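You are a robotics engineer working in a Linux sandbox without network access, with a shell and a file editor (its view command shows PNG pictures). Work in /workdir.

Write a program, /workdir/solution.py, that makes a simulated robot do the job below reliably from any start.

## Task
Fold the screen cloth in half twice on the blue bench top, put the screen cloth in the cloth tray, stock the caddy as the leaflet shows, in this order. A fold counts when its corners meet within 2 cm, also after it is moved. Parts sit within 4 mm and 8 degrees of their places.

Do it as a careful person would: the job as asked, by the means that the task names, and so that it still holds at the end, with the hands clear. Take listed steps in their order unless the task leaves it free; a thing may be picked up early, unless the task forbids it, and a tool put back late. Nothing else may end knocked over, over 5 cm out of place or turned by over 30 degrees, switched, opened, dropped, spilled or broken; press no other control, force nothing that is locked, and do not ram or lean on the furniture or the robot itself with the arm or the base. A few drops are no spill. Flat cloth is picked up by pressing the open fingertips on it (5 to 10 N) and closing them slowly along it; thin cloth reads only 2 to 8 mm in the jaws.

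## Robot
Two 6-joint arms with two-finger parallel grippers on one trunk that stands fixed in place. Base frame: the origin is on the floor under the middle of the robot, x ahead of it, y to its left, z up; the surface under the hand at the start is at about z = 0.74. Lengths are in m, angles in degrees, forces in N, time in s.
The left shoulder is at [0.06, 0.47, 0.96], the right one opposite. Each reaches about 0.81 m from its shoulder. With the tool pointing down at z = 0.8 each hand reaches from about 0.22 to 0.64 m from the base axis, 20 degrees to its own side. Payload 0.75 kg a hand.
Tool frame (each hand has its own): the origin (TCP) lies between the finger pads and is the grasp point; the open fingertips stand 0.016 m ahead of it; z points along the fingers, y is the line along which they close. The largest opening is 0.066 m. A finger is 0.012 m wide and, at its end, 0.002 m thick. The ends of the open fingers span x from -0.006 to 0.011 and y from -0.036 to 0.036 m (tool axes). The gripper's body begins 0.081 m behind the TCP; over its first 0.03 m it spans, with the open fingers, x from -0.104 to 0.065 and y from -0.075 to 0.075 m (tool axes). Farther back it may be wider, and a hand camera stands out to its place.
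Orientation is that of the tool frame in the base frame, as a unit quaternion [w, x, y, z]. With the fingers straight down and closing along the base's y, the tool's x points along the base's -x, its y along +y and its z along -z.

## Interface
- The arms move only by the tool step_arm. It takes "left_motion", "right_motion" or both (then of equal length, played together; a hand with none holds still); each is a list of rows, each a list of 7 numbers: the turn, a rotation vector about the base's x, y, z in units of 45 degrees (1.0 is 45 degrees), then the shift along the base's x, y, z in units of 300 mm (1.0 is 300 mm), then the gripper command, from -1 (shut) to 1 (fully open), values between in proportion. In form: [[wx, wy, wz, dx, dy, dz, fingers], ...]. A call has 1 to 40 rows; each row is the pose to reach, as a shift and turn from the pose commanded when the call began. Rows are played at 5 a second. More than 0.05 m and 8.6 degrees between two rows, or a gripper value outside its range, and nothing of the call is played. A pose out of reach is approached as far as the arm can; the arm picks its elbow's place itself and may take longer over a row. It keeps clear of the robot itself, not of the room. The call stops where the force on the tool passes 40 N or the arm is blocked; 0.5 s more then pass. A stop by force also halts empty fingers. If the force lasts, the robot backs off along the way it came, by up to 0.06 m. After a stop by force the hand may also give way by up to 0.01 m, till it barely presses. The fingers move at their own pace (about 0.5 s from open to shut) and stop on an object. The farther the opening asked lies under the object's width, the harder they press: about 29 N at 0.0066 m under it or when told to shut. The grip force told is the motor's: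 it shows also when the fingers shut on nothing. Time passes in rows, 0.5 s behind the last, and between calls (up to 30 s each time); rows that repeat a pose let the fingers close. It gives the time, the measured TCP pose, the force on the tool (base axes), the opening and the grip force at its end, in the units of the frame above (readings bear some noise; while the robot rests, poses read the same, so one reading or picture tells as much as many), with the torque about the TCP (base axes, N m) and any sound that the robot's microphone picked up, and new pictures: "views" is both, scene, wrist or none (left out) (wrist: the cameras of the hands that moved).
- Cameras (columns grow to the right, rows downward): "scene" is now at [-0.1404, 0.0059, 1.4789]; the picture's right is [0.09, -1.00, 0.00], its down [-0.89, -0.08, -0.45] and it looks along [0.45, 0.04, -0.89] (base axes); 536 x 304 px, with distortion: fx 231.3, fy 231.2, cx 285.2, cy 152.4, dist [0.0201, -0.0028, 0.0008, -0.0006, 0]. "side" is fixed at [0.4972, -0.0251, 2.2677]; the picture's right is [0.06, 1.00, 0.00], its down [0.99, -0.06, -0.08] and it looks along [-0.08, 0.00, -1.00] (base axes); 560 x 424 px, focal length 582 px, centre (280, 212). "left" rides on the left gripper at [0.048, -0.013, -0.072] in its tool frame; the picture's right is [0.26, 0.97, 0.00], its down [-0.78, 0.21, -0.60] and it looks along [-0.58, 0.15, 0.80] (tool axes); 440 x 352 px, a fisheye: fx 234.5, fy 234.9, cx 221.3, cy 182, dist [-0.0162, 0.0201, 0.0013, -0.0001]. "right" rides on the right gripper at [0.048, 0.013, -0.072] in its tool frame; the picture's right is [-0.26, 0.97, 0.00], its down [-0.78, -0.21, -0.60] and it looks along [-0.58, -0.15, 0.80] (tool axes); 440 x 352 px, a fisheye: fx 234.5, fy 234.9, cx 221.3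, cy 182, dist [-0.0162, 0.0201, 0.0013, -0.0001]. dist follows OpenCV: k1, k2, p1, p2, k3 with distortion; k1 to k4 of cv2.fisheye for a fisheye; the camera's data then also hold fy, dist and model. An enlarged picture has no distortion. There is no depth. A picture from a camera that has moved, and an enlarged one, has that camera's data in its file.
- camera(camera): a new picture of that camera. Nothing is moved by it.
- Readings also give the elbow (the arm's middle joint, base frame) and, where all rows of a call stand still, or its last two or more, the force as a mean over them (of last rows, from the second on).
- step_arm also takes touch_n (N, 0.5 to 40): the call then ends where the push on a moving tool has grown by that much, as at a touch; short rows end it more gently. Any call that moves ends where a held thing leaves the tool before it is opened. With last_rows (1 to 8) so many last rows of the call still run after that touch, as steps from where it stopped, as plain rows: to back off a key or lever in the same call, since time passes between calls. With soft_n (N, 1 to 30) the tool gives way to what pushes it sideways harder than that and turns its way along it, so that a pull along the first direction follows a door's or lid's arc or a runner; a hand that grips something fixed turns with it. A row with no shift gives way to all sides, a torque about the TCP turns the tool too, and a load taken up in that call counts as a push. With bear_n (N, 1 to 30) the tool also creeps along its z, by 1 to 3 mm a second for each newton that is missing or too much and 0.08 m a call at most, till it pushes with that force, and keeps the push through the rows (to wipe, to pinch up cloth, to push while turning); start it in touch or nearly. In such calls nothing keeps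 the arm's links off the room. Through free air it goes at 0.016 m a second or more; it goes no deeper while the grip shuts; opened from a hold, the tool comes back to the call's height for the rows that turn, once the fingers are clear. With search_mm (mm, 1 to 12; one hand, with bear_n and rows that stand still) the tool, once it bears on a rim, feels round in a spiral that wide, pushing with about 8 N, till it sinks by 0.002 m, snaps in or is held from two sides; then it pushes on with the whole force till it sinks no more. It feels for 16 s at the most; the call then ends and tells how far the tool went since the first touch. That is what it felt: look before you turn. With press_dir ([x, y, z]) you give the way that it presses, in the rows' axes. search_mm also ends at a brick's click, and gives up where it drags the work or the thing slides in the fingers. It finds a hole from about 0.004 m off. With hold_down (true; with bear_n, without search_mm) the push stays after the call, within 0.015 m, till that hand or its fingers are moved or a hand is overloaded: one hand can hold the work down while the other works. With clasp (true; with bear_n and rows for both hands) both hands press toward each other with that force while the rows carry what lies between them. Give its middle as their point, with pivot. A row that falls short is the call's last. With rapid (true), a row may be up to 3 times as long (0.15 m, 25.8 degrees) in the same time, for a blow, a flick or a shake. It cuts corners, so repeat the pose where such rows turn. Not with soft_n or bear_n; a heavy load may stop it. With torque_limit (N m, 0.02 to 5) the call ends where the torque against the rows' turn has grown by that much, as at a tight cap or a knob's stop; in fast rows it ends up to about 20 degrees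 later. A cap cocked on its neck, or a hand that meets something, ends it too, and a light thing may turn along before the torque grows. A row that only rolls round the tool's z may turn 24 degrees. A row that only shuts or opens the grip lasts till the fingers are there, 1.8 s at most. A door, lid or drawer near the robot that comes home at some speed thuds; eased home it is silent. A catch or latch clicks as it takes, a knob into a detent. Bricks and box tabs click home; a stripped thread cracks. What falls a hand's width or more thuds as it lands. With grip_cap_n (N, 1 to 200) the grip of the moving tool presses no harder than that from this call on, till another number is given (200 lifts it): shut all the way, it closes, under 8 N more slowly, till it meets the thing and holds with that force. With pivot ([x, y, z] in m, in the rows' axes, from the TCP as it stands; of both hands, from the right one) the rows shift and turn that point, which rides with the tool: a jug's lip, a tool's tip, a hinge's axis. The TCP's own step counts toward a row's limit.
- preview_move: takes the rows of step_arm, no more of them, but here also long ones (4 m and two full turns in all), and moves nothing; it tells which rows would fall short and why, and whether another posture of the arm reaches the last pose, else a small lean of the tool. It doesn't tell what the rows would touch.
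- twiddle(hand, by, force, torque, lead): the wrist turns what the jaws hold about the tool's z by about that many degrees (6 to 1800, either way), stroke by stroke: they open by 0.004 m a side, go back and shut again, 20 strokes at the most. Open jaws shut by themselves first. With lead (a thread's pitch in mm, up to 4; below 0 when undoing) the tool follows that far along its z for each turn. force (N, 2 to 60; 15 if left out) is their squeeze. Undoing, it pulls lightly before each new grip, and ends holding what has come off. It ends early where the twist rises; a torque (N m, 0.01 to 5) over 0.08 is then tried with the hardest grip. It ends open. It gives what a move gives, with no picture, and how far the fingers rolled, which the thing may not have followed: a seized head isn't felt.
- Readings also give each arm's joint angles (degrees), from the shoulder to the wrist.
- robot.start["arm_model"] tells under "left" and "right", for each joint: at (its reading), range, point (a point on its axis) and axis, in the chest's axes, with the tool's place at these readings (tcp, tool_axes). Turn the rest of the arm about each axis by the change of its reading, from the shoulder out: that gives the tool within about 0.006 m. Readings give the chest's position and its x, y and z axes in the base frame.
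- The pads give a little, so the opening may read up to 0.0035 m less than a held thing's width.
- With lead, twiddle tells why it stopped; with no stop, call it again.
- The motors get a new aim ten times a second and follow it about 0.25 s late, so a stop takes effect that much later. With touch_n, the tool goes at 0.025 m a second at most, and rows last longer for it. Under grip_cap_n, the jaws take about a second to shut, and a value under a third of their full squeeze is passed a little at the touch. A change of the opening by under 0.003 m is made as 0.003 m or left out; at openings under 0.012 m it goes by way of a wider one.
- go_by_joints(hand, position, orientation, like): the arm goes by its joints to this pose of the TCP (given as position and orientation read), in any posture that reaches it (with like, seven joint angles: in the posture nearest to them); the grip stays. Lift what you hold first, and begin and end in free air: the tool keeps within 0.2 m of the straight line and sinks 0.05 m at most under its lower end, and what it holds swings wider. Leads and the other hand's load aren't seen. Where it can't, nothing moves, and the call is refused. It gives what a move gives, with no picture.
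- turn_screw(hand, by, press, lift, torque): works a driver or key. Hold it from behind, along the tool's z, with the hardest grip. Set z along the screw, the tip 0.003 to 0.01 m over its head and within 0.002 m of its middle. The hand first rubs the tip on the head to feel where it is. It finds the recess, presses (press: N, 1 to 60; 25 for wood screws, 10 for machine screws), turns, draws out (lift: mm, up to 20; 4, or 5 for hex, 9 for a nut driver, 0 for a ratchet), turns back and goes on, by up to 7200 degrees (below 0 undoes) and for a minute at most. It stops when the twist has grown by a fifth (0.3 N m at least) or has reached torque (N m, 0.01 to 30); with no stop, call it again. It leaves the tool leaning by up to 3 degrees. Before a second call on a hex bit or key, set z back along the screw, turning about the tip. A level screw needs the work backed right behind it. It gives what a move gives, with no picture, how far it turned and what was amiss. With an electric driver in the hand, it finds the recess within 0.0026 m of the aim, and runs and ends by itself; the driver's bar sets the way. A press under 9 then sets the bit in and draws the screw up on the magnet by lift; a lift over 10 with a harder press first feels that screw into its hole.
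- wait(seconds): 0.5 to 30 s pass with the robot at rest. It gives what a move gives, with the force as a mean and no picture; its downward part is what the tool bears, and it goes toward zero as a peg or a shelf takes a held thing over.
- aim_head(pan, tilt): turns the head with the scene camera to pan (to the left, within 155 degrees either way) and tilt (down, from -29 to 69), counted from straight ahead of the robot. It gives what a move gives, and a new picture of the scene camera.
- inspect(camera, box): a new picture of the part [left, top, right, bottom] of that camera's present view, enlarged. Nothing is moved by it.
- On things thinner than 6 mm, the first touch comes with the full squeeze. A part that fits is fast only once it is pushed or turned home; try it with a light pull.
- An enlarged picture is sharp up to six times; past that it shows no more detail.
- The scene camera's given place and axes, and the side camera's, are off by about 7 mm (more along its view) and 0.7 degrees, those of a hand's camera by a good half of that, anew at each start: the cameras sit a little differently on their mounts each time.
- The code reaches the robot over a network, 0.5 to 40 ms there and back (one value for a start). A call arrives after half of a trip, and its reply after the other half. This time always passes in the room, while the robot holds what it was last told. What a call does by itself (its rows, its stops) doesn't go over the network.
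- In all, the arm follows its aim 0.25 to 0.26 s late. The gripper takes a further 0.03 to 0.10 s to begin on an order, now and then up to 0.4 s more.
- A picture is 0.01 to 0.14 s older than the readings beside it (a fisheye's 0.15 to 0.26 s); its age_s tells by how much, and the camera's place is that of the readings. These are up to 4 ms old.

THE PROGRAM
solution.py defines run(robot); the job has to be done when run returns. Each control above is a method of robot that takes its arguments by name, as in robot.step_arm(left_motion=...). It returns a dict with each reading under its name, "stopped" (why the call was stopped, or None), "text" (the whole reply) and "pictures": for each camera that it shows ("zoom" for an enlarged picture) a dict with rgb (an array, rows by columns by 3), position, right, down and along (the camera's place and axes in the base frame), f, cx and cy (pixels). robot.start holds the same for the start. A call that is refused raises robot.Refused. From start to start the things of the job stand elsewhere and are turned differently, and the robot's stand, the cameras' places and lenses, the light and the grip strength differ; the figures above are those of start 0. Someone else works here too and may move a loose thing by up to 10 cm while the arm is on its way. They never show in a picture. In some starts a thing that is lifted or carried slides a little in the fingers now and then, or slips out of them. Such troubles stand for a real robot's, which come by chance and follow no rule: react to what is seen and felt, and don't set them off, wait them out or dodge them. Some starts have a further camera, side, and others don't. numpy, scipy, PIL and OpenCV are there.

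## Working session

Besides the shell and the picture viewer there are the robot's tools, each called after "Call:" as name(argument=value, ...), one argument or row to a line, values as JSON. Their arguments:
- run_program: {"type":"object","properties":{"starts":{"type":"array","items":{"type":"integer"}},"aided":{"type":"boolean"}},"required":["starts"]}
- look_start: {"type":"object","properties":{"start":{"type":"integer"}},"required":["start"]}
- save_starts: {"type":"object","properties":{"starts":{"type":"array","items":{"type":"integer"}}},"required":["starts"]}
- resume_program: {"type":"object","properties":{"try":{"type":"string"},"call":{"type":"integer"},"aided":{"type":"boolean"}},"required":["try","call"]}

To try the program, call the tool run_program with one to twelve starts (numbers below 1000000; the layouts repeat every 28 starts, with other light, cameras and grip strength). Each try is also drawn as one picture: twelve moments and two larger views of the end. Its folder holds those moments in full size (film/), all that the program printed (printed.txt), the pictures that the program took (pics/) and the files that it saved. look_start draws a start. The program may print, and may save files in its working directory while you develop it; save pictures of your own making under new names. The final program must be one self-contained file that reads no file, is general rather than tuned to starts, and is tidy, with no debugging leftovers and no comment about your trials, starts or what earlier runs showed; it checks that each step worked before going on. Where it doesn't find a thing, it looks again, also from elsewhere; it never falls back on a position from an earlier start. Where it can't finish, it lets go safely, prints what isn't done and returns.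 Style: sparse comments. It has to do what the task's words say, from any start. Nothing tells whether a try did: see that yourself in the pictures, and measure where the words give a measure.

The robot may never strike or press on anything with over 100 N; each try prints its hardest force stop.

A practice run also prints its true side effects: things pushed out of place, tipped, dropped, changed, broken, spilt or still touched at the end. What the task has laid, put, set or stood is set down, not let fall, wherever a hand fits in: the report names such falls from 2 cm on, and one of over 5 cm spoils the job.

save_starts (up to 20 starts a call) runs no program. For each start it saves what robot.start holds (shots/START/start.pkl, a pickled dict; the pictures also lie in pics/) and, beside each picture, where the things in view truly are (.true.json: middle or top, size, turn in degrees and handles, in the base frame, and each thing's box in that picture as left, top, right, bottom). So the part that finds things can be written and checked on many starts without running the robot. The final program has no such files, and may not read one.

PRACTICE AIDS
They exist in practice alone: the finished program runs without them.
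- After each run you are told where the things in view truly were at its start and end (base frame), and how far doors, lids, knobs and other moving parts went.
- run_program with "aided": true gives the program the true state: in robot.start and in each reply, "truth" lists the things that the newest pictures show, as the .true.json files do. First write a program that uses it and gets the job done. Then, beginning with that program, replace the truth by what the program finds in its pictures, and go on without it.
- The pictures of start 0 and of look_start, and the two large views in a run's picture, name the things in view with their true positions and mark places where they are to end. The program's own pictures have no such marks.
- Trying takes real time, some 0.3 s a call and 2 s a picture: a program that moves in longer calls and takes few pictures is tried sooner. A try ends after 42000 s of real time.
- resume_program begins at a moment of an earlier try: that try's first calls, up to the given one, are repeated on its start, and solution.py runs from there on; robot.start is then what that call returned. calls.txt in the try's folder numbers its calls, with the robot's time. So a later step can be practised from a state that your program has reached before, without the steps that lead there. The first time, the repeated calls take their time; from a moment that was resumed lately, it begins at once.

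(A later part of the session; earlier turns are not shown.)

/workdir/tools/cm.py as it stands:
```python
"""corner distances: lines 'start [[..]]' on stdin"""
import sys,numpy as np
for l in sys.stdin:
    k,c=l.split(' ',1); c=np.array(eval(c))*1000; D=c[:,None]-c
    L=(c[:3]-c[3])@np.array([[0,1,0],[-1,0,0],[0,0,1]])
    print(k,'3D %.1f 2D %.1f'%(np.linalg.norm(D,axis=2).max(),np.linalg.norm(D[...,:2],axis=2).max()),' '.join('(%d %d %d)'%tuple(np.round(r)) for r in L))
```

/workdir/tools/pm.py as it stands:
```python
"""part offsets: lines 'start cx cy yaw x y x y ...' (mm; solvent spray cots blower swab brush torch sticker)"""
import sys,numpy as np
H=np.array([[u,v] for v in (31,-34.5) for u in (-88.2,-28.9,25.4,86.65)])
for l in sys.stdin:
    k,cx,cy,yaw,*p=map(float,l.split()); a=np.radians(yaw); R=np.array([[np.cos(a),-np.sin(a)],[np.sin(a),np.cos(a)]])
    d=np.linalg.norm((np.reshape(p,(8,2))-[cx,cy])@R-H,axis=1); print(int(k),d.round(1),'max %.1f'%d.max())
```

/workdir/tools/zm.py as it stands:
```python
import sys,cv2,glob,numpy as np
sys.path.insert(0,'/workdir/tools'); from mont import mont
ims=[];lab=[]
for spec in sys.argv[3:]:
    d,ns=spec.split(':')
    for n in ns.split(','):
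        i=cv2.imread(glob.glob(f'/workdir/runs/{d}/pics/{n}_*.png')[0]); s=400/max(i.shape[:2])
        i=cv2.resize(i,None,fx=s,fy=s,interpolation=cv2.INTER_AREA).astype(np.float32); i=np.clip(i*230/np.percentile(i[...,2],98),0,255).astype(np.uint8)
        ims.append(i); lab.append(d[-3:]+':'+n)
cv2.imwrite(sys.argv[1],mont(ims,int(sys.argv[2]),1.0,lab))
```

Call:
run_program(
  starts=[637,638,639,640,641,642,643,644,645,646,647,648],
)

```text
start 637: the program ran to its end; ended at 358 s after 202 calls; force stops 0; side effects: none; picture: runs/330_start637/film.png
truly, at the start (base frame, m): screen cloth middle [0.412, 0.213, 0.741], its own corners [[0.248, 0.346, 0.741], [0.278, 0.05, 0.741], [0.575, 0.085, 0.742], [0.544, 0.372, 0.741]], 100% lying open; blue bench top top [0.535, 0.175, 0.74], turned -90.0 degrees; cloth tray inside top [0.385, 0.51, 0.744], turned -90.0 degrees; cleaning caddy middle [0.525, -0.125, 0.754], turned -81.0 degrees; solvent bottle middle [0.397, -0.008, 0.793], turned 28.0 degrees; screen spray middle [0.332, -0.146, 0.794], turned 57.0 degrees; finger cot tube middle [0.352, -0.213, 0.775], turned 65.0 degrees; air blower middle [0.218, -0.168, 0.794], turned -100.0 degrees; swab tube middle [0.283, -0.286, 0.783], turned 72.0 degrees; lens brush middle [0.307, -0.069, 0.78], turned -36.0 degrees; inspection torch middle [0.294, -0.206, 0.782], turned -155.0 degrees; sticker tub middle [0.247, -0.035, 0.769], turned 18.0 degrees; cloth tray middle [0.385, 0.51, 0.752], turned -90.0 degrees; leaflet middle [0.728, -0.11, 0.873], turned -92.0 degrees
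truly, at the end (base frame, m): screen cloth middle [0.47, 0.143, 0.748], its own corners [[0.535, 0.228, 0.741], [0.499, 0.212, 0.762], [0.512, 0.205, 0.764], [0.56, 0.185, 0.742]], 28% lying open; blue bench top top [0.535, 0.175, 0.74], turned -90.0 degrees; cloth tray inside top [0.385, 0.51, 0.744], turned -90.0 degrees; cleaning caddy middle [0.525, -0.125, 0.754], turned -81.0 degrees; solvent bottle middle [0.41, -0.28, 0.793], turned 3.0 degrees; screen spray middle [0.332, -0.146, 0.794], turned 57.0 degrees; finger cot tube middle [0.352, -0.213, 0.775], turned 65.0 degrees; air blower middle [0.218, -0.168, 0.794], turned -100.0 degrees; swab tube middle [0.283, -0.286, 0.783], turned 72.0 degrees; lens brush middle [0.307, -0.069, 0.78], turned -36.0 degrees; inspection torch middle [0.294, -0.206, 0.782], turned -155.0 degrees; sticker tub middle [0.338, -0.353, 0.769], turned 25.0 degrees; cloth tray middle [0.385, 0.51, 0.752], turned -90.0 degrees; red lead middle [0.342, -0.765, 0.742]; red power plug middle [0.49, -0.73, 0.745], turned -90.0 degrees; red usb plug middle [0.488, -0.8, 0.744], turned -90.0 degrees
Stopped: the cloth clings to the right hand. Not done: folding the cloth, putting it in the tray, stocking the screen spray, stocking the solvent bottle, stocking the air blower, stocking the finger cot tube, stocking the sticker tub, stocking the inspection torch, stocking the lens brush, stocking the swab tube.

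start 638: the program ran to its end; ended at 561 s after 354 calls; force stops 0; side effects: none; picture: runs/330_start638/film.png
truly, at the start (base frame, m): screen cloth middle [0.412, 0.011, 0.741], its own corners [[0.261, 0.159, 0.741], [0.263, -0.139, 0.741], [0.562, -0.132, 0.742], [0.558, 0.157, 0.741]], 99% lying open; blue bench top top [0.585, -0.025, 0.74], turned -90.0 degrees; cloth tray inside top [0.435, 0.31, 0.744], turned -90.0 degrees; cleaning caddy middle [0.577, -0.285, 0.754], turned -97.0 degrees; solvent bottle middle [0.511, -0.472, 0.793], turned 170.0 degrees; screen spray middle [0.366, -0.189, 0.794], turned -3.0 degrees; finger cot tube middle [0.316, -0.332, 0.775], turned 171.0 degrees; air blower middle [0.382, -0.336, 0.794], turned 148.0 degrees; swab tube middle [0.463, -0.348, 0.783], turned 85.0 degrees; lens brush middle [0.313, -0.475, 0.78], turned 7.0 degrees; inspection torch middle [0.297, -0.263, 0.782], turned -175.0 degrees; sticker tub middle [0.367, -0.267, 0.769], turned 161.0 degrees; cloth tray middle [0.435, 0.31, 0.752], turned -90.0 degrees
truly, at the end (base frame, m): screen cloth middle [0.434, 0.316, 0.748], its own corners [[0.505, 0.25, 0.747], [0.503, 0.245, 0.753], [0.505, 0.252, 0.757], [0.498, 0.253, 0.745]], 27% lying open; blue bench top top [0.585, -0.025, 0.74], turned -90.0 degrees; cloth tray inside top [0.435, 0.31, 0.744], turned -90.0 degrees; cleaning caddy middle [0.577, -0.285, 0.754], turned -97.0 degrees; solvent bottle middle [0.618, -0.202, 0.798], turned 166.0 degrees; screen spray middle [0.61, -0.259, 0.799], turned -26.0 degrees; finger cot tube middle [0.605, -0.314, 0.78], turned 158.0 degrees; air blower middle [0.596, -0.373, 0.799], turned -173.0 degrees;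 swab tube middle [0.554, -0.194, 0.788], turned 98.0 degrees; lens brush middle [0.547, -0.252, 0.785], turned 72.0 degrees; inspection torch middle [0.54, -0.305, 0.787], turned 163.0 degrees; sticker tub middle [0.534, -0.366, 0.774], turned 139.0 degrees; cloth tray middle [0.435, 0.31, 0.752], turned -90.0 degrees

start 639: the program ran to its end; ended at 551 s after 338 calls; force stops 0; side effects: none; picture: runs/330_start639/film.png
truly, at the start (base frame, m): screen cloth middle [0.463, 0.1, 0.741], its own corners [[0.305, 0.24, 0.741], [0.322, -0.057, 0.741], [0.62, -0.035, 0.742], [0.601, 0.253, 0.741]], 100% lying open; blue bench top top [0.585, 0.075, 0.74], turned -90.0 degrees; cloth tray inside top [0.435, 0.41, 0.744], turned -90.0 degrees; cleaning caddy middle [0.56, -0.219, 0.754], turned 105.0 degrees; solvent bottle middle [0.43, -0.216, 0.793], turned 84.0 degrees; screen spray middle [0.321, -0.357, 0.794], turned -140.0 degrees; finger cot tube middle [0.31, -0.087, 0.775], turned 83.0 degrees; air blower middle [0.494, -0.399, 0.794], turned 152.0 degrees; swab tube middle [0.383, -0.084, 0.783], turned 72.0 degrees; lens brush middle [0.408, -0.307, 0.78], turned 135.0 degrees; inspection torch middle [0.321, -0.161, 0.782], turned -132.0 degrees; sticker tub middle [0.354, -0.228, 0.769], turned 41.0 degrees
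truly, at the end (base frame, m): screen cloth middle [0.432, 0.432, 0.748], its own corners [[0.504, 0.362, 0.746], [0.498, 0.36, 0.753], [0.5, 0.364, 0.76], [0.496, 0.364, 0.745]], 26% lying open; blue bench top top [0.585, 0.075, 0.74], turned -90.0 degrees; cloth tray inside top [0.435, 0.41, 0.744], turned -90.0 degrees; cleaning caddy middle [0.56, -0.219, 0.754], turned 105.0 degrees; solvent bottle middle [0.552, -0.312, 0.798], turned 117.0 degrees; screen spray middle [0.537, -0.256, 0.799], turned -139.0 degrees; finger cot tube middle [0.522, -0.202, 0.78], turned 97.0 degrees; air blower middle [0.508, -0.142, 0.799], turned 179.0 degrees; swab tube middle [0.614, -0.295, 0.788], turned 40.0 degrees; lens brush middle [0.601, -0.237, 0.785], turned -123.0 degrees; inspection torch middle [0.587, -0.187, 0.787], turned -135.0 degrees; sticker tub middle [0.57, -0.127, 0.774], turned 46.0 degrees; cloth tray middle [0.435, 0.41, 0.752], turned -90.0 degrees; red lead middle [0.392, -0.865, 0.742]; red power plug middle [0.54, -0.83, 0.745], turned -90.0 degrees

start 640: the program ran to its end; ended at 438 s after 271 calls; force stops 0; side effects: none; picture: runs/330_start640/film.png
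truly, at the start (base frame, m): screen cloth middle [0.418, 0.116, 0.741], its own corners [[0.252, 0.246, 0.741], [0.287, -0.049, 0.741], [0.583, -0.01, 0.742], [0.547, 0.277, 0.741]], 100% lying open; blue bench top top [0.585, 0.075, 0.74], turned -90.0 degrees; cloth tray inside top [0.435, 0.41, 0.744], turned -90.0 degrees; cleaning caddy middle [0.517, -0.223, 0.754], turned -94.0 degrees; solvent bottle middle [0.41, -0.301, 0.793], turned -176.0 degrees; screen spray middle [0.412, -0.143, 0.794], turned -85.0 degrees; finger cot tube middle [0.569, -0.433, 0.775], turned 115.0 degrees; air blower middle [0.313, -0.419, 0.794], turned 12.0 degrees; swab tube middle [0.369, -0.078, 0.783], turned -89.0 degrees; lens brush middle [0.303, -0.341, 0.78], turned 135.0 degrees; inspection torch middle [0.428, -0.394, 0.782], turned -139.0 degrees; sticker tub middle [0.309, -0.232, 0.769], turned 37.0 degrees; cloth tray middle [0.435, 0.41, 0.752], turned -90.0 degrees
truly, at the end (base frame, m): screen cloth middle [0.432, 0.427, 0.748], its own corners [[0.501, 0.355, 0.747], [0.498, 0.354, 0.756], [0.496, 0.355, 0.759], [0.498, 0.358, 0.745]], 25% lying open; blue bench top top [0.585, 0.075, 0.74], turned -90.0 degrees; cloth tray inside top [0.435, 0.41, 0.744], turned -90.0 degrees; cleaning caddy middle [0.517, -0.223, 0.754], turned -94.0 degrees; solvent bottle middle [0.553, -0.138, 0.798], turned -127.0 degrees; screen spray middle [0.55, -0.195, 0.799], turned -99.0 degrees; finger cot tube middle [0.547, -0.251, 0.78], turned 175.0 degrees; air blower middle [0.543, -0.31, 0.799], turned 18.0 degrees; swab tube middle [0.49, -0.132, 0.788], turned -103.0 degrees; lens brush middle [0.485, -0.192, 0.785], turned 170.0 degrees; inspection torch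 middle [0.481, -0.246, 0.787], turned -121.0 degrees; sticker tub middle [0.478, -0.305, 0.774], turned 14.0 degrees; cloth tray middle [0.435, 0.41, 0.752], turned -90.0 degrees; red lead middle [0.392, -0.865, 0.742]; red power plug middle [0.54, -0.83, 0.745], turned -90.0 degrees

start 641: the program ran to its end; ended at 771 s after 372 calls; force stops 0; side effects: none; picture: runs/330_start641/film.png
truly, at the start (base frame, m): screen cloth middle [0.437, 0.023, 0.741], its own corners [[0.287, 0.172, 0.741], [0.287, -0.126, 0.741], [0.586, -0.121, 0.742], [0.584, 0.168, 0.741]], 99% lying open; blue bench top top [0.535, 0.025, 0.74], turned -90.0 degrees; cloth tray inside top [0.385, 0.36, 0.744], turned -90.0 degrees; cleaning caddy middle [0.483, -0.25, 0.754], turned 74.0 degrees; solvent bottle middle [0.263, -0.158, 0.793], turned -45.0 degrees; screen spray middle [0.259, -0.321, 0.794], turned 25.0 degrees; finger cot tube middle [0.354, -0.44, 0.775], turned -103.0 degrees; air blower middle [0.24, -0.394, 0.794], turned 101.0 degrees; swab tube middle [0.278, -0.258, 0.783], turned -22.0 degrees; lens brush middle [0.348, -0.358, 0.78], turned 124.0 degrees; inspection torch middle [0.37, -0.501, 0.782], turned 43.0 degrees; sticker tub middle [0.337, -0.151, 0.769], turned 112.0 degrees; cloth tray middle [0.385, 0.36, 0.752], turned -90.0 degrees; leaflet middle [0.746, -0.27, 0.873], turned -92.0 degrees
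truly, at the end (base frame, m): screen cloth middle [0.382, 0.385, 0.748], its own corners [[0.454, 0.318, 0.747], [0.455, 0.32, 0.753], [0.459, 0.323, 0.753], [0.45, 0.32, 0.745]], 27% lying open; blue bench top top [0.535, 0.025, 0.74], turned -90.0 degrees; cloth tray inside top [0.385, 0.36, 0.744], turned -90.0 degrees; cleaning caddy middle [0.485, -0.274, 0.754], turned 75.0 degrees; solvent bottle middle [0.434, -0.351, 0.798], turned -65.0 degrees; screen spray middle [0.448, -0.294, 0.799], turned 12.0 degrees; finger cot tube middle [0.463, -0.242, 0.78], turned -19.0 degrees; air blower middle [0.478, -0.183, 0.799], turned 124.0 degrees; swab tube middle [0.495, -0.368, 0.788], turned -53.0 degrees; lens brush middle [0.511, -0.31, 0.785], turned 163.0 degrees; inspection torch middle [0.526, -0.26, 0.787], turned 75.0 degrees; sticker tub middle [0.541, -0.201, 0.774], turned 89.0 degrees; cloth tray middle [0.385, 0.36, 0.752], turned -90.0 degrees; red lead middle [0.342, -0.915, 0.742]; red power plug middle [0.49, -0.88, 0.745], turned -90.0 degrees

start 642: the program ran to its end; ended at 527 s after 339 calls; force stops 0; side effects: none; picture: runs/330_start642/film.png
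truly, at the start (base frame, m): screen cloth middle [0.482, 0.06, 0.741], its own corners [[0.323, 0.198, 0.741], [0.343, -0.098, 0.741], [0.64, -0.073, 0.742], [0.619, 0.214, 0.741]], 100% lying open; blue bench top top [0.635, 0.025, 0.74], turned -90.0 degrees; cloth tray inside top [0.485, 0.36, 0.744], turned -90.0 degrees; cleaning caddy middle [0.604, -0.38, 0.754], turned 75.0 degrees; solvent bottle middle [0.412, -0.305, 0.793], turned 83.0 degrees; screen spray middle [0.473, -0.381, 0.794], turned 127.0 degrees; finger cot tube middle [0.458, -0.194, 0.775], turned 31.0 degrees; air blower middle [0.422, -0.475, 0.794], turned -167.0 degrees; swab tube middle [0.301, -0.421, 0.783], turned -62.0 degrees; lens brush middle [0.645, -0.109, 0.78], turned 153.0 degrees; inspection torch middle [0.476, -0.254, 0.782], turned -149.0 degrees; sticker tub middle [0.372, -0.154, 0.769], turned 71.0 degrees; cloth tray middle [0.485, 0.36, 0.752], turned -90.0 degrees
truly, at the end (base frame, m): screen cloth middle [0.482, 0.377, 0.748], its own corners [[0.543, 0.302, 0.747], [0.54, 0.299, 0.748], [0.542, 0.305, 0.758], [0.542, 0.305, 0.745]], 26% lying open; blue bench top top [0.635, 0.025, 0.74], turned -90.0 degrees; cloth tray inside top [0.485, 0.36, 0.744], turned -90.0 degrees; cleaning caddy middle [0.604, -0.38, 0.754], turned 75.0 degrees; solvent bottle middle [0.552, -0.457, 0.798], turned 100.0 degrees; screen spray middle [0.568, -0.4, 0.799], turned 123.0 degrees; finger cot tube middle [0.581, -0.347, 0.78], turned 10.0 degrees; air blower middle [0.598, -0.289, 0.799], turned 152.0 degrees; swab tube middle [0.612, -0.475, 0.788], turned -74.0 degrees; lens brush middle [0.63, -0.418, 0.785], turned -172.0 degrees; inspection torch middle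 [0.643, -0.365, 0.787], turned -165.0 degrees; sticker tub middle [0.661, -0.306, 0.774], turned 21.0 degrees; cloth tray middle [0.485, 0.36, 0.752], turned -90.0 degrees

start 643: the program ran to its end; ended at 444 s after 280 calls; force stops 0; side effects: none; picture: runs/330_start643/film.png
truly, at the start (base frame, m): screen cloth middle [0.394, 0.067, 0.741], its own corners [[0.219, 0.186, 0.741], [0.274, -0.107, 0.741], [0.567, -0.047, 0.742], [0.512, 0.236, 0.741]], 100% lying open; blue bench top top [0.535, 0.025, 0.74], turned -90.0 degrees; cloth tray inside top [0.385, 0.36, 0.744], turned -90.0 degrees; cleaning caddy middle [0.486, -0.272, 0.754], turned -84.0 degrees; solvent bottle middle [0.353, -0.366, 0.793], turned -72.0 degrees; screen spray middle [0.224, -0.494, 0.794], turned -83.0 degrees; finger cot tube middle [0.303, -0.444, 0.775], turned 75.0 degrees; air blower middle [0.4, -0.517, 0.794], turned 96.0 degrees; swab tube middle [0.355, -0.255, 0.783], turned -151.0 degrees; lens brush middle [0.351, -0.315, 0.78], turned 90.0 degrees; inspection torch middle [0.328, -0.171, 0.782], turned 86.0 degrees; sticker tub middle [0.22, -0.246, 0.769], turned -54.0 degrees
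truly, at the end (base frame, m): screen cloth middle [0.378, 0.384, 0.748], its own corners [[0.443, 0.308, 0.747], [0.437, 0.305, 0.756], [0.441, 0.313, 0.757], [0.44, 0.312, 0.745]], 26% lying open; blue bench top top [0.535, 0.025, 0.74], turned -90.0 degrees; cloth tray inside top [0.385, 0.36, 0.744], turned -90.0 degrees; cleaning caddy middle [0.486, -0.272, 0.754], turned -84.0 degrees; solvent bottle middle [0.508, -0.182, 0.798], turned -68.0 degrees; screen spray middle [0.516, -0.24, 0.799], turned -51.0 degrees; finger cot tube middle [0.519, -0.294, 0.78], turned 130.0 degrees; air blower middle [0.526, -0.355, 0.799], turned 119.0 degrees; swab tube middle [0.445, -0.187, 0.788], turned -151.0 degrees; lens brush middle [0.449, -0.246, 0.785], turned 113.0 degrees; inspection torch middle [0.456, -0.301, 0.787], turned 61.0 degrees; sticker tub middle [0.461, -0.362, 0.774], turned -42.0 degrees; cloth tray middle [0.385, 0.36, 0.752], turned -90.0 degrees; red lead middle [0.342, -0.915, 0.742]; red power plug middle [0.49, -0.88, 0.745], turned -90.0 degrees

start 644: the program ran to its end; ended at 498 s after 299 calls; force stops 0; side effects: none; picture: runs/330_start644/film.png
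truly, at the start (base frame, m): screen cloth middle [0.464, 0.05, 0.741], its own corners [[0.311, 0.196, 0.741], [0.317, -0.102, 0.741], [0.616, -0.091, 0.742], [0.608, 0.198, 0.741]], 100% lying open; blue bench top top [0.585, 0.025, 0.74], turned -90.0 degrees; cloth tray inside top [0.435, 0.36, 0.744], turned -90.0 degrees; cleaning caddy middle [0.556, -0.33, 0.754], turned -74.0 degrees; solvent bottle middle [0.334, -0.441, 0.793], turned -14.0 degrees; screen spray middle [0.368, -0.203, 0.794], turned -9.0 degrees; finger cot tube middle [0.37, -0.274, 0.775], turned 73.0 degrees; air blower middle [0.42, -0.138, 0.794], turned -169.0 degrees; swab tube middle [0.403, -0.399, 0.783], turned 125.0 degrees; lens brush middle [0.353, -0.151, 0.78], turned 36.0 degrees; inspection torch middle [0.256, -0.43, 0.782], turned -157.0 degrees; sticker tub middle [0.292, -0.26, 0.769], turned 70.0 degrees
truly, at the end (base frame, m): screen cloth middle [0.432, 0.383, 0.748], its own corners [[0.503, 0.311, 0.747], [0.497, 0.309, 0.757], [0.498, 0.318, 0.761], [0.498, 0.315, 0.745]], 26% lying open; blue bench top top [0.585, 0.025, 0.74], turned -90.0 degrees; cloth tray inside top [0.435, 0.36, 0.744], turned -90.0 degrees; cleaning caddy middle [0.556, -0.33, 0.754], turned -74.0 degrees; solvent bottle middle [0.56, -0.236, 0.798], turned 61.0 degrees; screen spray middle [0.577, -0.292, 0.799], turned -51.0 degrees; finger cot tube middle [0.593, -0.345, 0.78], turned 4.0 degrees; air blower middle [0.609, -0.404, 0.799], turned 152.0 degrees; swab tube middle [0.499, -0.256, 0.788], turned 139.0 degrees; lens brush middle [0.515, -0.311, 0.785], turned -63.0 degrees; inspection torch middle [0.53, -0.363, 0.787], turned -156.0 degrees; sticker tub middle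 [0.547, -0.422, 0.774], turned 44.0 degrees; cloth tray middle [0.435, 0.36, 0.752], turned -90.0 degrees; red lead middle [0.392, -0.915, 0.742]

start 645: the program ran to its end; ended at 514 s after 333 calls; force stops 0; side effects: none; picture: runs/330_start645/film.png
truly, at the start (base frame, m): screen cloth middle [0.454, 0.068, 0.741], its own corners [[0.282, 0.191, 0.741], [0.33, -0.103, 0.741], [0.624, -0.05, 0.742], [0.576, 0.234, 0.741]], 100% lying open; blue bench top top [0.585, 0.025, 0.74], turned -90.0 degrees; cloth tray inside top [0.435, 0.36, 0.744], turned -90.0 degrees; cleaning caddy middle [0.59, -0.249, 0.754], turned -90.0 degrees; solvent bottle middle [0.393, -0.485, 0.793], turned -72.0 degrees; screen spray middle [0.276, -0.143, 0.794], turned -8.0 degrees; finger cot tube middle [0.443, -0.18, 0.775], turned 6.0 degrees; air blower middle [0.414, -0.249, 0.794], turned -133.0 degrees; swab tube middle [0.472, -0.348, 0.783], turned 159.0 degrees; lens brush middle [0.32, -0.318, 0.78], turned 58.0 degrees; inspection torch middle [0.305, -0.407, 0.782], turned 4.0 degrees; sticker tub middle [0.323, -0.252, 0.769], turned -159.0 degrees; cloth tray middle [0.435, 0.36, 0.752], turned -90.0 degrees; leaflet middle [0.777, -0.223, 0.873], turned -90.0 degrees
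truly, at the end (base frame, m): screen cloth middle [0.434, 0.374, 0.748], its own corners [[0.496, 0.298, 0.747], [0.492, 0.293, 0.751], [0.495, 0.297, 0.759], [0.492, 0.302, 0.745]], 26% lying open; blue bench top top [0.585, 0.025, 0.74], turned -90.0 degrees; cloth tray inside top [0.435, 0.36, 0.744], turned -90.0 degrees; cleaning caddy middle [0.59, -0.249, 0.754], turned -90.0 degrees; solvent bottle middle [0.621, -0.16, 0.798], turned -141.0 degrees; screen spray middle [0.621, -0.22, 0.799], turned -39.0 degrees; finger cot tube middle [0.622, -0.275, 0.78], turned 38.0 degrees; air blower middle [0.622, -0.335, 0.799], turned -152.0 degrees; swab tube middle [0.556, -0.16, 0.788], turned 174.0 degrees; lens brush middle [0.556, -0.22, 0.785], turned 95.0 degrees; inspection torch middle [0.557, -0.275, 0.787], turned 12.0 degrees; sticker tub middle [0.557, -0.336, 0.774], turned 177.0 degrees; cloth tray middle [0.435, 0.36, 0.752], turned -90.0 degrees; red lead middle [0.392, -0.915, 0.742]

start 646: the program ran to its end; ended at 483 s after 310 calls; force stops 0; side effects: none; picture: runs/330_start646/film.png
truly, at the start (base frame, m): screen cloth middle [0.481, -0.008, 0.741], its own corners [[0.313, 0.12, 0.741], [0.352, -0.175, 0.741], [0.647, -0.131, 0.742], [0.608, 0.154, 0.741]], 100% lying open; blue bench top top [0.585, -0.025, 0.74], turned -90.0 degrees; cloth tray inside top [0.435, 0.31, 0.744], turned -90.0 degrees; cleaning caddy middle [0.577, -0.279, 0.754], turned -90.0 degrees; solvent bottle middle [0.414, -0.362, 0.793], turned -158.0 degrees; screen spray middle [0.302, -0.28, 0.794], turned 130.0 degrees; finger cot tube middle [0.563, -0.492, 0.775], turned -1.0 degrees; air blower middle [0.291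, -0.413, 0.794], turned 99.0 degrees; swab tube middle [0.467, -0.485, 0.783], turned -121.0 degrees; lens brush middle [0.428, -0.276, 0.78], turned -69.0 degrees; inspection torch middle [0.362, -0.579, 0.782], turned 43.0 degrees; sticker tub middle [0.374, -0.207, 0.769], turned -63.0 degrees; cloth tray middle [0.435, 0.31, 0.752], turned -90.0 degrees
truly, at the end (base frame, m): screen cloth middle [0.437, 0.316, 0.748], its own corners [[0.509, 0.245, 0.747], [0.505, 0.242, 0.755], [0.505, 0.249, 0.76], [0.505, 0.249, 0.745]], 27% lying open; blue bench top top [0.585, -0.025, 0.74], turned -90.0 degrees; cloth tray inside top [0.435, 0.31, 0.744], turned -90.0 degrees; cleaning caddy middle [0.577, -0.279, 0.754], turned -90.0 degrees; solvent bottle middle [0.608, -0.189, 0.798], turned -179.0 degrees; screen spray middle [0.607, -0.25, 0.799], turned 114.0 degrees; finger cot tube middle [0.607, -0.302, 0.78], turned 58.0 degrees; air blower middle [0.609, -0.364, 0.799], turned 95.0 degrees; swab tube middle [0.543, -0.191, 0.788], turned -89.0 degrees; lens brush middle [0.542, -0.251, 0.785], turned -22.0 degrees; inspection torch middle [0.545, -0.304, 0.787], turned 79.0 degrees; sticker tub middle [0.545, -0.365, 0.774], turned -89.0 degrees; cloth tray middle [0.435, 0.31, 0.752], turned -90.0 degrees

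start 647: the program ran to its end; ended at 472 s after 299 calls; force stops 0; side effects: none; picture: runs/330_start647/film.png
truly, at the start (base frame, m): screen cloth middle [0.457, 0.018, 0.741], its own corners [[0.303, 0.163, 0.741], [0.311, -0.135, 0.741], [0.61, -0.122, 0.742], [0.6, 0.167, 0.741]], 100% lying open; blue bench top top [0.585, -0.025, 0.74], turned -90.0 degrees; cloth tray inside top [0.435, 0.31, 0.744], turned -90.0 degrees; cleaning caddy middle [0.546, -0.325, 0.754], turned -91.0 degrees; solvent bottle middle [0.39, -0.497, 0.793], turned -140.0 degrees; screen spray middle [0.364, -0.224, 0.794], turned -172.0 degrees; finger cot tube middle [0.261, -0.328, 0.775], turned -76.0 degrees; air blower middle [0.297, -0.207, 0.794], turned 120.0 degrees; swab tube middle [0.43, -0.283, 0.783], turned -7.0 degrees; lens brush middle [0.446, -0.42, 0.78], turned -14.0 degrees; inspection torch middle [0.323, -0.293, 0.782], turned -31.0 degrees; sticker tub middle [0.348, -0.408, 0.769], turned 25.0 degrees; cloth tray middle [0.435, 0.31, 0.752], turned -90.0 degrees
truly, at the end (base frame, m): screen cloth middle [0.434, 0.312, 0.748], its own corners [[0.507, 0.244, 0.746], [0.506, 0.241, 0.754], [0.508, 0.249, 0.757], [0.499, 0.245, 0.745]], 26% lying open; blue bench top top [0.585, -0.025, 0.74], turned -90.0 degrees; cloth tray inside top [0.435, 0.31, 0.744], turned -90.0 degrees; cleaning caddy middle [0.546, -0.325, 0.754], turned -91.0 degrees; solvent bottle middle [0.58, -0.237, 0.798], turned -67.0 degrees; screen spray middle [0.578, -0.296, 0.799], turned 167.0 degrees; finger cot tube middle [0.576, -0.351, 0.78], turned -58.0 degrees; air blower middle [0.574, -0.412, 0.799], turned 80.0 degrees; swab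 tube middle [0.515, -0.237, 0.788], turned -7.0 degrees; lens brush middle [0.513, -0.296, 0.785], turned 60.0 degrees; inspection torch middle [0.511, -0.349, 0.787], turned -50.0 degrees; sticker tub middle [0.51, -0.41, 0.774], turned 21.0 degrees; cloth tray middle [0.435, 0.31, 0.752], turned -90.0 degrees

start 648: the program ran to its end; ended at 524 s after 314 calls; force stops 0; side effects: none; picture: runs/330_start648/film.png
truly, at the start (base frame, m): screen cloth middle [0.408, 0.162, 0.741], its own corners [[0.249, 0.301, 0.741], [0.268, 0.004, 0.741], [0.566, 0.028, 0.742], [0.545, 0.316, 0.741]], 100% lying open; blue bench top top [0.535, 0.125, 0.74], turned -90.0 degrees; cloth tray inside top [0.385, 0.46, 0.744], turned -90.0 degrees; cleaning caddy middle [0.465, -0.237, 0.754], turned -92.0 degrees; solvent bottle middle [0.212, -0.112, 0.793], turned -21.0 degrees; screen spray middle [0.48, -0.032, 0.794], turned -90.0 degrees; finger cot tube middle [0.293, -0.414, 0.775], turned 147.0 degrees; air blower middle [0.338, -0.203, 0.794], turned -84.0 degrees; swab tube middle [0.289, -0.329, 0.783], turned 60.0 degrees; lens brush middle [0.314, -0.14, 0.78], turned -93.0 degrees; inspection torch middle [0.256, -0.038, 0.782], turned 156.0 degrees; sticker tub middle [0.225, -0.371, 0.769], turned -43.0 degrees; leaflet middle [0.702, -0.089, 0.873], turned -78.0 degrees
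truly, at the end (base frame, m): screen cloth middle [0.386, 0.468, 0.748], its own corners [[0.459, 0.4, 0.747], [0.454, 0.398, 0.755], [0.456, 0.401, 0.76], [0.455, 0.403, 0.745]], 26% lying open; blue bench top top [0.535, 0.125, 0.74], turned -90.0 degrees; cloth tray inside top [0.385, 0.46, 0.744], turned -90.0 degrees; cleaning caddy middle [0.465, -0.237, 0.754], turned -92.0 degrees; solvent bottle middle [0.498, -0.151, 0.798], turned 99.0 degrees; screen spray middle [0.496, -0.208, 0.799], turned -105.0 degrees; finger cot tube middle [0.496, -0.264, 0.78], turned -161.0 degrees; air blower middle [0.492, -0.323, 0.799], turned -127.0 degrees; swab tube middle [0.433, -0.148, 0.788], turned 70.0 degrees; lens brush middle [0.431, -0.208, 0.785], turned -80.0 degrees; inspection torch middle [0.431, -0.262, 0.787], turned 119.0 degrees; sticker tub middle [0.429, -0.322, 0.774], turned -21.0 degrees; cloth tray middle [0.385, 0.46, 0.752], turned -90.0 degrees; red lead middle [0.342, -0.815, 0.742]; red power plug middle [0.49, -0.78, 0.745], turned -90.0 degrees; red usb plug middle [0.488, -0.85, 0.744], turned -90.0 degrees
```

```bash
cd /workdir && python3 tools/cm.py <<'E'
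638 [[0.505, 0.25, 0.747], [0.503, 0.245, 0.753], [0.505, 0.252, 0.757], [0.498, 0.253, 0.745]]
639 [[0.504, 0.362, 0.746], [0.498, 0.36, 0.753], [0.5, 0.364, 0.76], [0.496, 0.364, 0.745]]
640 [[0.501, 0.355, 0.747], [0.498, 0.354, 0.756], [0.496, 0.355, 0.759], [0.498, 0.358, 0.745]]
641 [[0.454, 0.318, 0.747], [0.455, 0.32, 0.753], [0.459, 0.323, 0.753], [0.45, 0.32, 0.745]]
642 [[0.543, 0.302, 0.747], [0.54, 0.299, 0.748], [0.542, 0.305, 0.758], [0.542, 0.305, 0.745]]
643 [[0.443, 0.308, 0.747], [0.437, 0.305, 0.756], [0.441, 0.313, 0.757], [0.44, 0.312, 0.745]]
644 [[0.503, 0.311, 0.747], [0.497, 0.309, 0.757], [0.498, 0.318, 0.761], [0.498, 0.315, 0.745]]
645 [[0.496, 0.298, 0.747], [0.492, 0.293, 0.751], [0.495, 0.297, 0.759], [0.492, 0.302, 0.745]]
646 [[0.509, 0.245, 0.747], [0.505, 0.242, 0.755], [0.505, 0.249, 0.76], [0.505, 0.249, 0.745]]
647 [[0.507, 0.244, 0.746], [0.506, 0.241, 0.754], [0.508, 0.249, 0.757], [0.499, 0.245, 0.745]]
648 [[0.459, 0.4, 0.747], [0.454, 0.398, 0.755], [0.456, 0.401, 0.76], [0.455, 0.403, 0.745]]
E
python3 tools/pm.py <<'E'
638 577 -285 -97 618 -202 610 -259 605 -314 596 -373 554 -194 547 -252 540 -305 534 -366
639 560 -219 105 552 -312 537 -256 522 -202 508 -142 614 -295 601 -237 587 -187 570 -127
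640 517 -223 -94 553 -138 550 -195 547 -251 543 -310 490 -132 485 -192 481 -246 478 -305
641 485 -274 75 434 -351 448 -294 463 -242 478 -183 495 -368 511 -310 526 -260 541 -201
642 604 -380 75 552 -457 568 -400 581 -347 598 -289 612 -475 630 -418 643 -365 661 -306
643 486 -272 -84 508 -182 516 -240 519 -294 526 -355 445 -187 449 -246 456 -301 461 -362
644 556 -330 -74 560 -236 577 -292 593 -345 609 -404 499 -256 515 -311 530 -363 547 -422
645 590 -249 -90 621 -160 621 -220 622 -275 622 -335 556 -160 556 -220 557 -275 557 -336
646 577 -279 -90 608 -189 607 -250 607 -302 609 -364 543 -191 542 -251 545 -304 545 -365
647 546 -325 -91 580 -237 578 -296 576 -351 574 -412 515 -237 513 -296 511 -349 510 -410
648 465 -237 -92 498 -151 496 -208 496 -264 492 -323 433 -148 431 -208 431 -262 429 -322
E
tail -90 runs/330_start637/calls.txt | awk '{printf "%s:%s ",$1,$4}'; ls runs/330_start637/pics | grep png | tail -22 | tr '\n' ' '
```

```text
638 3D 13.9 2D 9.4 (3 7 2) (8 5 8) (1 7 12)
639 3D 15.5 2D 8.2 (2 8 1) (4 2 8) (0 4 15)
640 3D 14.5 2D 5.0 (3 3 2) (4 0 11) (3 -2 14)
641 3D 12.4 2D 9.5 (2 4 2) (0 5 8) (-3 9 8)
642 3D 13.0 2D 6.3 (3 1 2) (6 -2 3) (0 0 13)
643 3D 13.4 2D 8.9 (4 3 2) (7 -3 11) (-1 1 12)
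644 3D 16.4 2D 9.1 (4 5 2) (6 -1 12) (-3 0 16)
645 3D 15.2 2D 9.0 (4 4 2) (9 0 6) (5 3 14)
646 3D 15.0 2D 7.0 (4 4 2) (7 0 10) (0 0 15)
647 3D 15.5 2D 9.8 (1 8 1) (4 7 9) (-4 9 12)
648 3D 15.2 2D 5.4 (3 4 2) (5 -1 10) (2 1 15)
638 [0.9 1.7 0.3 2.2 0.9 0.7 1.1 2. ] max 2.2
639 [0.9 1.2 1.6 1.4 2.2 1.  1.5 1.1] max 2.2
640 [1.4 1.3 1.  2.  1.4 0.5 0.2 2.5] max 2.5
641 [1.8 0.4 1.5 0.9 0.5 0.9 1.9 1.8] max 1.9
642 [0.8 1.4 0.6 1.7 2.6 1.2 1.1 1.5] max 2.6
643 [1.  2.2 0.5 0.1 2.7 0.9 1.7 0.3] max 2.7
644 [1.6 1.9 0.9 1.  1.4 0.7 0.9 0.9] max 1.9
645 [0.8 0.1 1.2 1.2 0.9 0.5 1.6 1.5] max 1.6
646 [1.8 1.  2.6 1.9 0.5 1.  2.5 2.6] max 2.6
647 [1.5 0.8 0.6 1.5 2.1 1.1 0.8 1. ] max 2.1
648 [1.5 1.6 1.1 1.9 0.7 1.2 1.6 1.6] max 1.9
113:step_arm 114:step_arm 115:step_arm 116:step_arm 117:camera 118:step_arm 119:step_arm 120:step_arm 121:step_arm 122:step_arm 123:step_arm 124:camera 125:step_arm 126:step_arm 127:step_arm 128:step_arm 129:camera 130:step_arm 131:step_arm 132:step_arm 133:step_arm 134:step_arm 135:camera 136:step_arm 137:step_arm 138:step_arm 139:step_arm 140:step_arm 141:step_arm 142:step_arm 143:step_arm 144:step_arm 145:camera 146:step_arm 147:camera 148:step_arm 149:step_arm 150:step_arm 151:step_arm 152:step_arm 153:camera 154:step_arm 155:step_arm 156:step_arm 157:step_arm 158:step_arm 159:step_arm 160:step_arm 161:camera 162:step_arm 163:step_arm 164:step_arm 165:step_arm 166:step_arm 167:step_arm 168:step_arm 169:camera 170:step_arm 171:step_arm 172:step_arm 173:step_arm 174:step_arm 175:step_arm 176:step_arm 177:camera 178:step_arm 179:step_arm 180:step_arm 181:step_arm 182:step_arm 183:step_arm 184:step_arm 185:camera 186:step_arm 187:step_arm 188:step_arm 189:step_arm 190:step_arm 191:step_arm 192:step_arm 193:camera 194:step_arm 195:step_arm 196:step_arm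 197:step_arm 198:step_arm 199:step_arm 200:step_arm 201:step_arm 202:step_arm 078_zoom.png 081_zoom.png 082_left.png 083_right.png 085_zoom.png 106_zoom.png 108_left.png 116_left.png 128_left.png 134_left.png 140_left.png 148_left.png 154_left.png 160_left.png 172_left.png 174_left.png 180_right.png 189_right.png 198_right.png 207_right.png 215_right.png 224_right.png 
```

```bash
cd /workdir && python3 tools/zm.py /tmp/a.png 4 330_start637:106,108,116,128,134,140,148,154,160,172,174,180,189,198,215,224
```

```text
(no output)
```

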